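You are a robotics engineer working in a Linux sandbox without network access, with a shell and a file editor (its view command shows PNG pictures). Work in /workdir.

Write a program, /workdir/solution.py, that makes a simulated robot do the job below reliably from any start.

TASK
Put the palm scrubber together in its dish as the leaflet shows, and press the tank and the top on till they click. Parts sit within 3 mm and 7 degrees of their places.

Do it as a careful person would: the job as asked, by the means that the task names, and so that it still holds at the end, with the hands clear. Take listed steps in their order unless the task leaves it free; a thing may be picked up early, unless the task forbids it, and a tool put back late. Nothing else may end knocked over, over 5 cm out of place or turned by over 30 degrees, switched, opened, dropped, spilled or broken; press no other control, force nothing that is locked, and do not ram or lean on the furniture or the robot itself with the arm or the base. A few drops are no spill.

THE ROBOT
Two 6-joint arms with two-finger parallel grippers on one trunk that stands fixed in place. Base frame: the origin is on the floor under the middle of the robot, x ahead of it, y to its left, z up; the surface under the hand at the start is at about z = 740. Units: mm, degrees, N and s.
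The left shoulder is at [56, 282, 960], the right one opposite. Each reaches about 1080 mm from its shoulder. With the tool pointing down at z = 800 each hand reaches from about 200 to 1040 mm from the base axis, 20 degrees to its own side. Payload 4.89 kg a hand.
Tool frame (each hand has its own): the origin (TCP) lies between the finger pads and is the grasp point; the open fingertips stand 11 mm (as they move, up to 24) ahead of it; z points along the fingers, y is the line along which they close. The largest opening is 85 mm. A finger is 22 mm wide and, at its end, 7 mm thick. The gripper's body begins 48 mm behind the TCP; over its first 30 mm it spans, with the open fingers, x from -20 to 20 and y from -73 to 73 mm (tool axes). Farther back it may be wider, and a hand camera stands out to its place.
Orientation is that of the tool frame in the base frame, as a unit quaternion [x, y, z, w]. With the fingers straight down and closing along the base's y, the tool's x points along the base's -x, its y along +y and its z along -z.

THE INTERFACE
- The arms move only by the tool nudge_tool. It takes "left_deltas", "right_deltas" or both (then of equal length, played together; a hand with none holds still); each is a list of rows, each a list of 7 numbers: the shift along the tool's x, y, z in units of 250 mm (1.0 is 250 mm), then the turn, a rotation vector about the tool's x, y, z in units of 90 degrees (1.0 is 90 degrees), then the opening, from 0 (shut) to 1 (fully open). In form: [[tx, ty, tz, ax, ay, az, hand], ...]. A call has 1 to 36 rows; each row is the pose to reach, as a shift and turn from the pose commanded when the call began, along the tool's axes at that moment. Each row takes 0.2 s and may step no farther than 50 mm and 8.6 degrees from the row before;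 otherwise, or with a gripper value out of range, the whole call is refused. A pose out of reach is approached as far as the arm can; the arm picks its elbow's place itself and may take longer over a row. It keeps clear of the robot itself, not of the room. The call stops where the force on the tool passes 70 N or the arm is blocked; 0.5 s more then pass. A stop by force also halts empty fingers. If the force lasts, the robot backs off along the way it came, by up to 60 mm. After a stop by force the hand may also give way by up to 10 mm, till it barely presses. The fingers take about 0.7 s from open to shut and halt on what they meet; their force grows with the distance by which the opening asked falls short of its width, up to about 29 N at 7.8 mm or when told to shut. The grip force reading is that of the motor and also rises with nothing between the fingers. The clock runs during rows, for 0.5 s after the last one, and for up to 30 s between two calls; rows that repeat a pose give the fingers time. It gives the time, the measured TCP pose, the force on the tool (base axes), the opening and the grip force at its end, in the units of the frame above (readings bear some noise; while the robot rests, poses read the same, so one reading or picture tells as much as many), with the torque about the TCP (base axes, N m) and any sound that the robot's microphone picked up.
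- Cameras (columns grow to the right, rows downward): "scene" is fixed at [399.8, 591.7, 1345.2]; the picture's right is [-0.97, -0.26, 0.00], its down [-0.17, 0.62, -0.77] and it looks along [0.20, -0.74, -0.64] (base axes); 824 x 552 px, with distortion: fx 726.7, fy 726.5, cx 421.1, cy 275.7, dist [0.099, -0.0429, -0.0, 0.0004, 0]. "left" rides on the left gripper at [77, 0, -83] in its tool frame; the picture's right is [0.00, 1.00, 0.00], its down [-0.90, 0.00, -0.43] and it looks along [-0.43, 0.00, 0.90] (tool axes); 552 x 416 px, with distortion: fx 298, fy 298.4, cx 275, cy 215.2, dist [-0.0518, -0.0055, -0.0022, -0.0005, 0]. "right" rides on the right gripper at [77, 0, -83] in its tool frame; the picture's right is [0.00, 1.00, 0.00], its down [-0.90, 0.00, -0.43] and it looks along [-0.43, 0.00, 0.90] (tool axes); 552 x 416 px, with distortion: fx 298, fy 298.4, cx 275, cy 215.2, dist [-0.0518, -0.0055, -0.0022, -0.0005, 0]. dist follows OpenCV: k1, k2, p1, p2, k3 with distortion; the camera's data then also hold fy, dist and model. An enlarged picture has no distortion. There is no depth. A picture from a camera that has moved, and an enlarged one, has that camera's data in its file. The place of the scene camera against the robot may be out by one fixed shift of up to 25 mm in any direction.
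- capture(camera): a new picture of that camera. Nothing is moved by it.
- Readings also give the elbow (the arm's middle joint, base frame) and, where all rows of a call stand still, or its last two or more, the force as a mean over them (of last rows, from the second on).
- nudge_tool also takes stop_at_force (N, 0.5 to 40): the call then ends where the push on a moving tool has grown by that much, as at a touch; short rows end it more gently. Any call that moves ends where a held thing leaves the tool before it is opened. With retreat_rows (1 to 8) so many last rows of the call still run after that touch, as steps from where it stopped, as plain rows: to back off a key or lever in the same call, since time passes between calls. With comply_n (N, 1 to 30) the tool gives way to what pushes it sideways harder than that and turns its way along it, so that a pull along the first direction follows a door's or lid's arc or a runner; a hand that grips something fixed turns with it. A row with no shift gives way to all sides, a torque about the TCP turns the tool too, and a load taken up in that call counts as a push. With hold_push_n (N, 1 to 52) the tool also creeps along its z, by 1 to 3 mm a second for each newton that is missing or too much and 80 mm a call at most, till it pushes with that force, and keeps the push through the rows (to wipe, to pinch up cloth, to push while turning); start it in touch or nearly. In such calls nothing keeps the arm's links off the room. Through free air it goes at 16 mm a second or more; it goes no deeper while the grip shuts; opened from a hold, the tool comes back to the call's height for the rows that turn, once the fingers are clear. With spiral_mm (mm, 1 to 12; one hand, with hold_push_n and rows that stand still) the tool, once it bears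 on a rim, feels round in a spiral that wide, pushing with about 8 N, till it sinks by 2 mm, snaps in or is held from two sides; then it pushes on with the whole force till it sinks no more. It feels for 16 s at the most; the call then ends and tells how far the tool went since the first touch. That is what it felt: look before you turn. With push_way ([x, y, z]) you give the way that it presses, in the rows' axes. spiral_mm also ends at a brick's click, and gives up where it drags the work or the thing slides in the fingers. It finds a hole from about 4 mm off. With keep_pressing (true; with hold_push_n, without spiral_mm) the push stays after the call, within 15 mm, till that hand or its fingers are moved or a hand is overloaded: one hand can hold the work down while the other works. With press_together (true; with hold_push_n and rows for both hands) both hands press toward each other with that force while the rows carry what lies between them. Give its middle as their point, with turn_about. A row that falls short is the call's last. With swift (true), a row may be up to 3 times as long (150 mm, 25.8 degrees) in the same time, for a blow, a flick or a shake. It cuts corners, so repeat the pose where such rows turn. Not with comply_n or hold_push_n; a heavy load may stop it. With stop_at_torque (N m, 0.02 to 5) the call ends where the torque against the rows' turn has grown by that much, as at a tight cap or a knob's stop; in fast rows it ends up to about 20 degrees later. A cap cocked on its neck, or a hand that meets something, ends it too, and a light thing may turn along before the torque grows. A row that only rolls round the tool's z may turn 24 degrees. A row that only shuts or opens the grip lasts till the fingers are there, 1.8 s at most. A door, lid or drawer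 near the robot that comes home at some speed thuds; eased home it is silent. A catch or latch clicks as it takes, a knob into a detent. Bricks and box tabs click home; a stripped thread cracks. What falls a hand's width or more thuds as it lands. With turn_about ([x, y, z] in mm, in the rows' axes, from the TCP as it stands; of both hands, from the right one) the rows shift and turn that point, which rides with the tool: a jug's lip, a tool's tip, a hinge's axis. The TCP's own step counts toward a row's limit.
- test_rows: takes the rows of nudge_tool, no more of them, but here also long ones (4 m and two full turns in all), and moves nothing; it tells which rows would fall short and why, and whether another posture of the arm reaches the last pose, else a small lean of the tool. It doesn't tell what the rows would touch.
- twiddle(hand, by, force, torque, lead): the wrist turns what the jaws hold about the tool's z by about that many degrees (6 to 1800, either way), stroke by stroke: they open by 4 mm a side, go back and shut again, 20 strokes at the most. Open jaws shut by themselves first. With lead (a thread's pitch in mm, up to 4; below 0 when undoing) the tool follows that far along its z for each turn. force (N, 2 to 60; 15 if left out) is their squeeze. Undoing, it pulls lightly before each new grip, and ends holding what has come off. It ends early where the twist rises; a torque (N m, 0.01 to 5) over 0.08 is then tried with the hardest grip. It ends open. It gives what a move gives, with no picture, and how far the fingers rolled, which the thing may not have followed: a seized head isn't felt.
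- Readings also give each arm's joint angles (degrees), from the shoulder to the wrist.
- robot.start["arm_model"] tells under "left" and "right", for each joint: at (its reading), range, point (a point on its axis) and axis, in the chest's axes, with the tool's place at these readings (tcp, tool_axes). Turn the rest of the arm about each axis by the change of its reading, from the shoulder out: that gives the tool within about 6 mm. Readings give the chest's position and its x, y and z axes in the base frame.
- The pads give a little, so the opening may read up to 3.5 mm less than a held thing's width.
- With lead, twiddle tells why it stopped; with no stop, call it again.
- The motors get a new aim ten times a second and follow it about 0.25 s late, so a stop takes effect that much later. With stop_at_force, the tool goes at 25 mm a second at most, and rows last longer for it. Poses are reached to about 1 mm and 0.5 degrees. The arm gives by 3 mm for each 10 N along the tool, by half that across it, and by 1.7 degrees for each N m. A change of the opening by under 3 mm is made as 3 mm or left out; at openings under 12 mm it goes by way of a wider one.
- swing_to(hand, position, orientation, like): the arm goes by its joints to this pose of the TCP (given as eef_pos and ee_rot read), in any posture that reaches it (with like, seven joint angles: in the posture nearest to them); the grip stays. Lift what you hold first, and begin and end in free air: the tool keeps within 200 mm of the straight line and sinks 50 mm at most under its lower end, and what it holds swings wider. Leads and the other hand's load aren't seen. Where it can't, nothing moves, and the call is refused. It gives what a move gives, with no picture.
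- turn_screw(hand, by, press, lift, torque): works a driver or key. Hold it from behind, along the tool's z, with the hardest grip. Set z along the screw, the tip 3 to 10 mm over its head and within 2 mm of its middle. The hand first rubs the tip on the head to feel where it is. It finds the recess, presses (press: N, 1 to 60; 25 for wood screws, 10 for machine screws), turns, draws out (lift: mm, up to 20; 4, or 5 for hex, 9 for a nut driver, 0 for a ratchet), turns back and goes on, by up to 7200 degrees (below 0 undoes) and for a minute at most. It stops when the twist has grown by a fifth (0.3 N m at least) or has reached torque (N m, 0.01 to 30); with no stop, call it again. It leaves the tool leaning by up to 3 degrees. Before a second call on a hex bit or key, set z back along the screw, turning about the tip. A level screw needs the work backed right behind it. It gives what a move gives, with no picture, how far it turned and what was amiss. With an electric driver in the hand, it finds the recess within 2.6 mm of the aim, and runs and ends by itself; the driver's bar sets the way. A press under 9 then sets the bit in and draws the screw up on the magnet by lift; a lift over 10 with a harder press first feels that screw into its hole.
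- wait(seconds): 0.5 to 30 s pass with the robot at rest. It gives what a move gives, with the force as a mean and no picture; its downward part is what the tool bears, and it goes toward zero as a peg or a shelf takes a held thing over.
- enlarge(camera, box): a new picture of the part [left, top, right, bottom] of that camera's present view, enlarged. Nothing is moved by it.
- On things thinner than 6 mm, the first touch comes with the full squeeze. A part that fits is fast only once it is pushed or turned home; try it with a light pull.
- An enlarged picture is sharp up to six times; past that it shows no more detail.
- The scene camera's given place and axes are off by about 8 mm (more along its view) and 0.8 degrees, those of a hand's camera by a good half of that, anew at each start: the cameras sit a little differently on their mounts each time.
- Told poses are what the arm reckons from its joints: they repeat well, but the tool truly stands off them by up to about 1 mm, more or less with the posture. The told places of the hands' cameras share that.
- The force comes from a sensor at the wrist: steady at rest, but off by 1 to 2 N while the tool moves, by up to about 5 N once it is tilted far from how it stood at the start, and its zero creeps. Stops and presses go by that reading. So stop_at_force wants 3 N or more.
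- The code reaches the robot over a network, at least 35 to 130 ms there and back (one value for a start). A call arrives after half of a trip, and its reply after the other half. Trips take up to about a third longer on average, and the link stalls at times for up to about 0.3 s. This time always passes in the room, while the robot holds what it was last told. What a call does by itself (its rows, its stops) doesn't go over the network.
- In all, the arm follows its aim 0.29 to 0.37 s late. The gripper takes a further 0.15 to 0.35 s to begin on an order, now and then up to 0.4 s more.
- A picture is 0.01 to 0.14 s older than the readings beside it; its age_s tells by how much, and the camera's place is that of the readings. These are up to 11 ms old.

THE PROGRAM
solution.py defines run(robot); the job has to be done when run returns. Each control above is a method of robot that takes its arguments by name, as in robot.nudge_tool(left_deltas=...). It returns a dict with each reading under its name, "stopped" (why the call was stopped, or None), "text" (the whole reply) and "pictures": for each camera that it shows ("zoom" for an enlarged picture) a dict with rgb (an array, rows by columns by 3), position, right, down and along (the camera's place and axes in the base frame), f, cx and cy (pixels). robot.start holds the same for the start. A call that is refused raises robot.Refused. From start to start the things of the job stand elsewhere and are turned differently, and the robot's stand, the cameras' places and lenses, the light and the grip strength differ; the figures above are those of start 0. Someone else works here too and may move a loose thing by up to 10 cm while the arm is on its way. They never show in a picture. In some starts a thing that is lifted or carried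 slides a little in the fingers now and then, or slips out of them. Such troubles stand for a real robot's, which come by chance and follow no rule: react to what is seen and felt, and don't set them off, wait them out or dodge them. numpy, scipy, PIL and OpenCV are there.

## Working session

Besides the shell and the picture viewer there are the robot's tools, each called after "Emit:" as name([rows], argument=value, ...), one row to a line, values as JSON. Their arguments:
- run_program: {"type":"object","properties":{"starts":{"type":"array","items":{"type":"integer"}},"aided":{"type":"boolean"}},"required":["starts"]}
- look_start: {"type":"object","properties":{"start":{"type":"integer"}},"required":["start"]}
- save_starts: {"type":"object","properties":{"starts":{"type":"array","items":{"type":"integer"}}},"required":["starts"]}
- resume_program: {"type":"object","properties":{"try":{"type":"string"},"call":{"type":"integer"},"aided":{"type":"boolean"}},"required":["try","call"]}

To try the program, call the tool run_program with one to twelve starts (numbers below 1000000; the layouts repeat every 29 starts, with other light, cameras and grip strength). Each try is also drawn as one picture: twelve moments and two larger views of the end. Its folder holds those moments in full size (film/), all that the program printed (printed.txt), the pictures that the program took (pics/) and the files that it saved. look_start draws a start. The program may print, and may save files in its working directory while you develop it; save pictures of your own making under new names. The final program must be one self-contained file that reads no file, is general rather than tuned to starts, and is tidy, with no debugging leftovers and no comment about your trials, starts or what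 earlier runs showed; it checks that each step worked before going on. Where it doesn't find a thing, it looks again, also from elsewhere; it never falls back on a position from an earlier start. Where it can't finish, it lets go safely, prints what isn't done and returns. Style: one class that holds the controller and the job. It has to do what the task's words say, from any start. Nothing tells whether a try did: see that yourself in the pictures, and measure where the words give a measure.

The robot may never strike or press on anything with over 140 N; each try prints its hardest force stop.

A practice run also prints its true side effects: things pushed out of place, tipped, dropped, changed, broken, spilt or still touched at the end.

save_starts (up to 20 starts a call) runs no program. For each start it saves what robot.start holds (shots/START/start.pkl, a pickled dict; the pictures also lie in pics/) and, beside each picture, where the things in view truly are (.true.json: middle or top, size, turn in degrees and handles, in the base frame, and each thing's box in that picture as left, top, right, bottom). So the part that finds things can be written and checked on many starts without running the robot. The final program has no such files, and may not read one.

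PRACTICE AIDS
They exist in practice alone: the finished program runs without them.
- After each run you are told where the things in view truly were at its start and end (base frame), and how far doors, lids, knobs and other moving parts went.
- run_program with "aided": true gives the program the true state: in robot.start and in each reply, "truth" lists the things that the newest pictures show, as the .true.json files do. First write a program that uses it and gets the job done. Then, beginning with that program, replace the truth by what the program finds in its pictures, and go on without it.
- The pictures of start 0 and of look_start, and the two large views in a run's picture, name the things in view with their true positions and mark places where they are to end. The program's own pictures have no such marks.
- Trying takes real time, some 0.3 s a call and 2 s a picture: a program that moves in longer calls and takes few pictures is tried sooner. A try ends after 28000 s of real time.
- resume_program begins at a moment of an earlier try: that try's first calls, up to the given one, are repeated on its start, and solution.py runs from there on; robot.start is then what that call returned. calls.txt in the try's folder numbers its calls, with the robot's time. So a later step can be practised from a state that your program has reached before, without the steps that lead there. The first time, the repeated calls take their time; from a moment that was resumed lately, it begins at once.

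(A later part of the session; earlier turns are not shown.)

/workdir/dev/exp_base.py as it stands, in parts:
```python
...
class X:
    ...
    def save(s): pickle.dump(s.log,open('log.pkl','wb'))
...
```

View /workdir/pics/last.png

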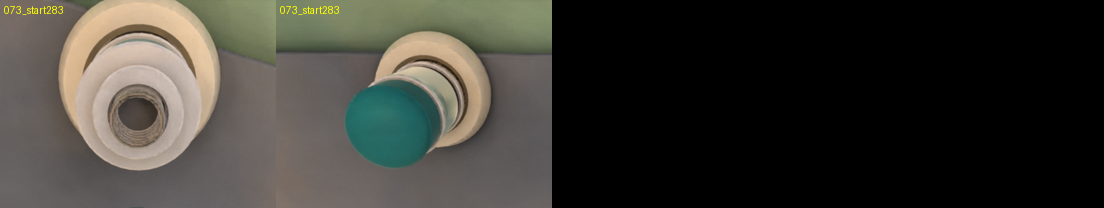

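```bash
cd /workdir && cat dev/lastpics.py; ls runs/074_start285/pics | grep png | tr '\n' ' '; ls runs/074_start285
```

```text
import sys,glob
from PIL import Image, ImageDraw
runs=sys.argv[1:]
W,H=276,208
m=Image.new('RGB',(4*W,H*((len(runs)+1)//2)))
for k,r in enumerate(runs):
    f=sorted(glob.glob('/workdir/runs/%s/pics/*zoom.png'%r),key=lambda p:int(p.split('/')[-1].split('_')[0]))
    for j,x in enumerate((f[-4],f[-1])):
        im=Image.open(x).convert('RGB').resize((W,H)); ImageDraw.Draw(im).text((4,4),r,fill=(255,255,0))
        m.paste(im,((k%2*2+j)*W,k//2*H))
m.save('/workdir/pics/last.png')
000_left.png 000_right.png 000_scene.png 005_zoom.png 006_zoom.png 007_zoom.png 008_zoom.png 009_zoom.png 010_zoom.png 013_zoom.png 014_zoom.png 015_zoom.png 016_zoom.png 017_zoom.png 018_zoom.png 022_zoom.png 025_zoom.png 029_zoom.png 033_zoom.png 036_zoom.png 040_zoom.png 044_zoom.png 047_zoom.png 050_zoom.png 051_zoom.png 052_zoom.png 053_zoom.png 054_zoom.png 055_zoom.png 059_zoom.png 062_zoom.png 069_zoom.png 072_zoom.png 076_zoom.png 081_zoom.png 084_zoom.png 088_zoom.png 091_zoom.png 095_zoom.png 099_zoom.png 103_zoom.png 111_zoom.png 113_zoom.png 125_zoom.png 128_zoom.png 131_zoom.png 135_zoom.png 139_zoom.png 143_zoom.png 149_zoom.png 151_zoom.png 160_zoom.png 162_zoom.png 166_zoom.png 168_zoom.png 171_zoom.png 174_zoom.png 179_zoom.png 182_zoom.png 189_zoom.png 191_zoom.png 199_zoom.png 203_zoom.png 206_zoom.png 209_zoom.png 213_zoom.png 216_zoom.png 222_zoom.png 224_zoom.png 235_zoom.png 238_zoom.png 242_zoom.png 245_zoom.png 249_zoom.png 253_zoom.png 259_zoom.png 261_zoom.png 270_zoom.png 272_zoom.png 275_zoom.png 277_zoom.png 281_zoom.png 284_zoom.png 289_zoom.png 292_zoom.png 299_zoom.png 301_zoom.png 312_zoom.png 315_zoom.png calls.txt
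film
film.png
pics
printed.txt
solution.py
```

```bash
cd /workdir && python3 dev/lastpics.py 074_start287 074_start289 && python3 - <<'E'
from PIL import Image, ImageDraw
W,H=276,208
a=Image.open('/workdir/pics/last.png')
m=Image.new('RGB',(4*W,2*H)); m.paste(a,(0,0))
for j,n in enumerate((160,162,199,203)):
    im=Image.open('/workdir/runs/074_start285/pics/%03d_zoom.png'%n).convert('RGB').resize((W,H))
    ImageDraw.Draw(im).text((4,4),'285 #%d'%n,fill=(255,255,0)); m.paste(im,(j*W,H))
m.save('/workdir/pics/last2.png')
E
grep -c -i click runs/074_start28*/calls.txt; grep -n -i "click" solution.py; grep -n -E "open\(|imwrite|\.save\(|pickle|truth" solution.py
```

```text
runs/074_start285/calls.txt:0
runs/074_start286/calls.txt:0
runs/074_start287/calls.txt:0
runs/074_start288/calls.txt:0
runs/074_start289/calls.txt:0
60:CLICKING = ("tank", "top")
897:        # What is known of the work: where the parts are, which are mounted, and which have clicked.
898:        self.table, self.poses, self.stack, self.clicked = None, {}, ["dish"], set()
919:        """Takes the working hand through poses, one to a row, and minds the load and the clicks on the way."""
926:            if re.search(r"heard:.*(snap|click)", reply["text"]):
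927:                self.clicked.add(self.working_on)
1378:        if name in CLICKING and name not in self.clicked:
1420:        if name in CLICKING:
1484:        pressed_home = name not in CLICKING or name in self.clicked or self.presses == 2
1539:        for name in CLICKING:
1540:            if name in self.stack and name not in self.clicked:
1541:                print(f"The {name} was pressed home, but no click was heard.")
```

View /workdir/pics/last2.png

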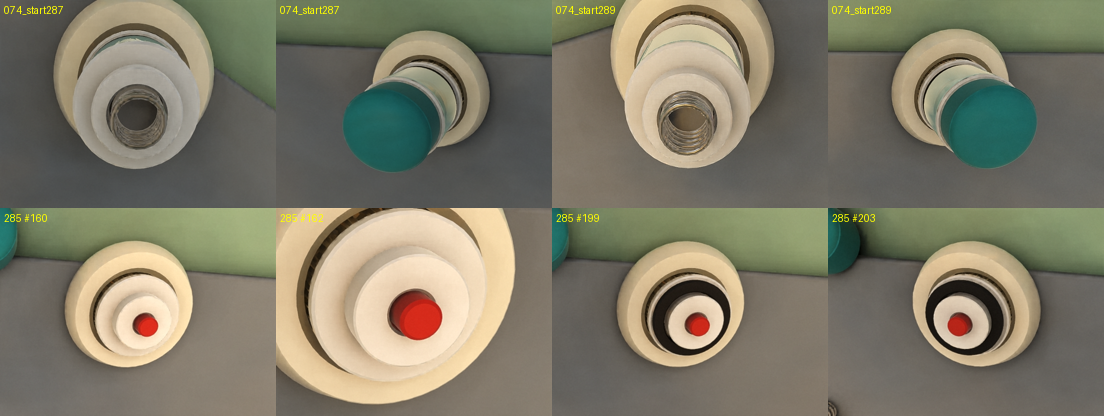

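```bash
cd /workdir && n=0; for d in runs/*/; do if cmp -s $d/solution.py solution.py; then n=$((n+1)); echo "$(basename $d): $(tr '\n' '|' < $d/printed.txt)"; fi; done; echo $n
```

```text
072_start261: Setback with the spring: it has moved.|The scrubber is put together.|
072_start262: Setback with the valve: it has moved.|The scrubber is put together.|
072_start263: The scrubber is put together.|
072_start264: The scrubber is put together.|
072_start265: Setback with the seal: it slipped out of the fingers.|The scrubber is put together.|
072_start266: The scrubber is put together.|
072_start267: The scrubber is put together.|
072_start268: The scrubber is put together.|
072_start269: The scrubber is put together.|
072_start270: Setback with the valve: it has moved.|The scrubber is put together.|
072_start271: The scrubber is put together.|
072_start272: Setback with the valve: it has moved.|The scrubber is put together.|
073_start273: The scrubber is put together.|
073_start274: The scrubber is put together.|
073_start275: Setback with the head: it has moved.|The scrubber is put together.|
073_start276: The scrubber is put together.|
073_start277: The scrubber is put together.|
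073_start278: Setback with the spring: it has moved.|The scrubber is put together.|
073_start279: Setback with the valve: it has moved.|The scrubber is put together.|
073_start280: The scrubber is put together.|
073_start281: Setback with the valve: it has moved.|Setback with the spring: it has slid in the fingers.|The scrubber is put together.|
073_start282: The scrubber is put together.|
073_start283: Setback with the seal: it has slid in the fingers.|The scrubber is put together.|
073_start284: Setback with the spring: it has moved.|The scrubber is put together.|
074_start285: The scrubber is put together.|
074_start286: The scrubber is put together.|
074_start287: Setback with the seal: it has moved.|The scrubber is put together.|
074_start288: The scrubber is put together.|
074_start289: The scrubber is put together.|
29
```

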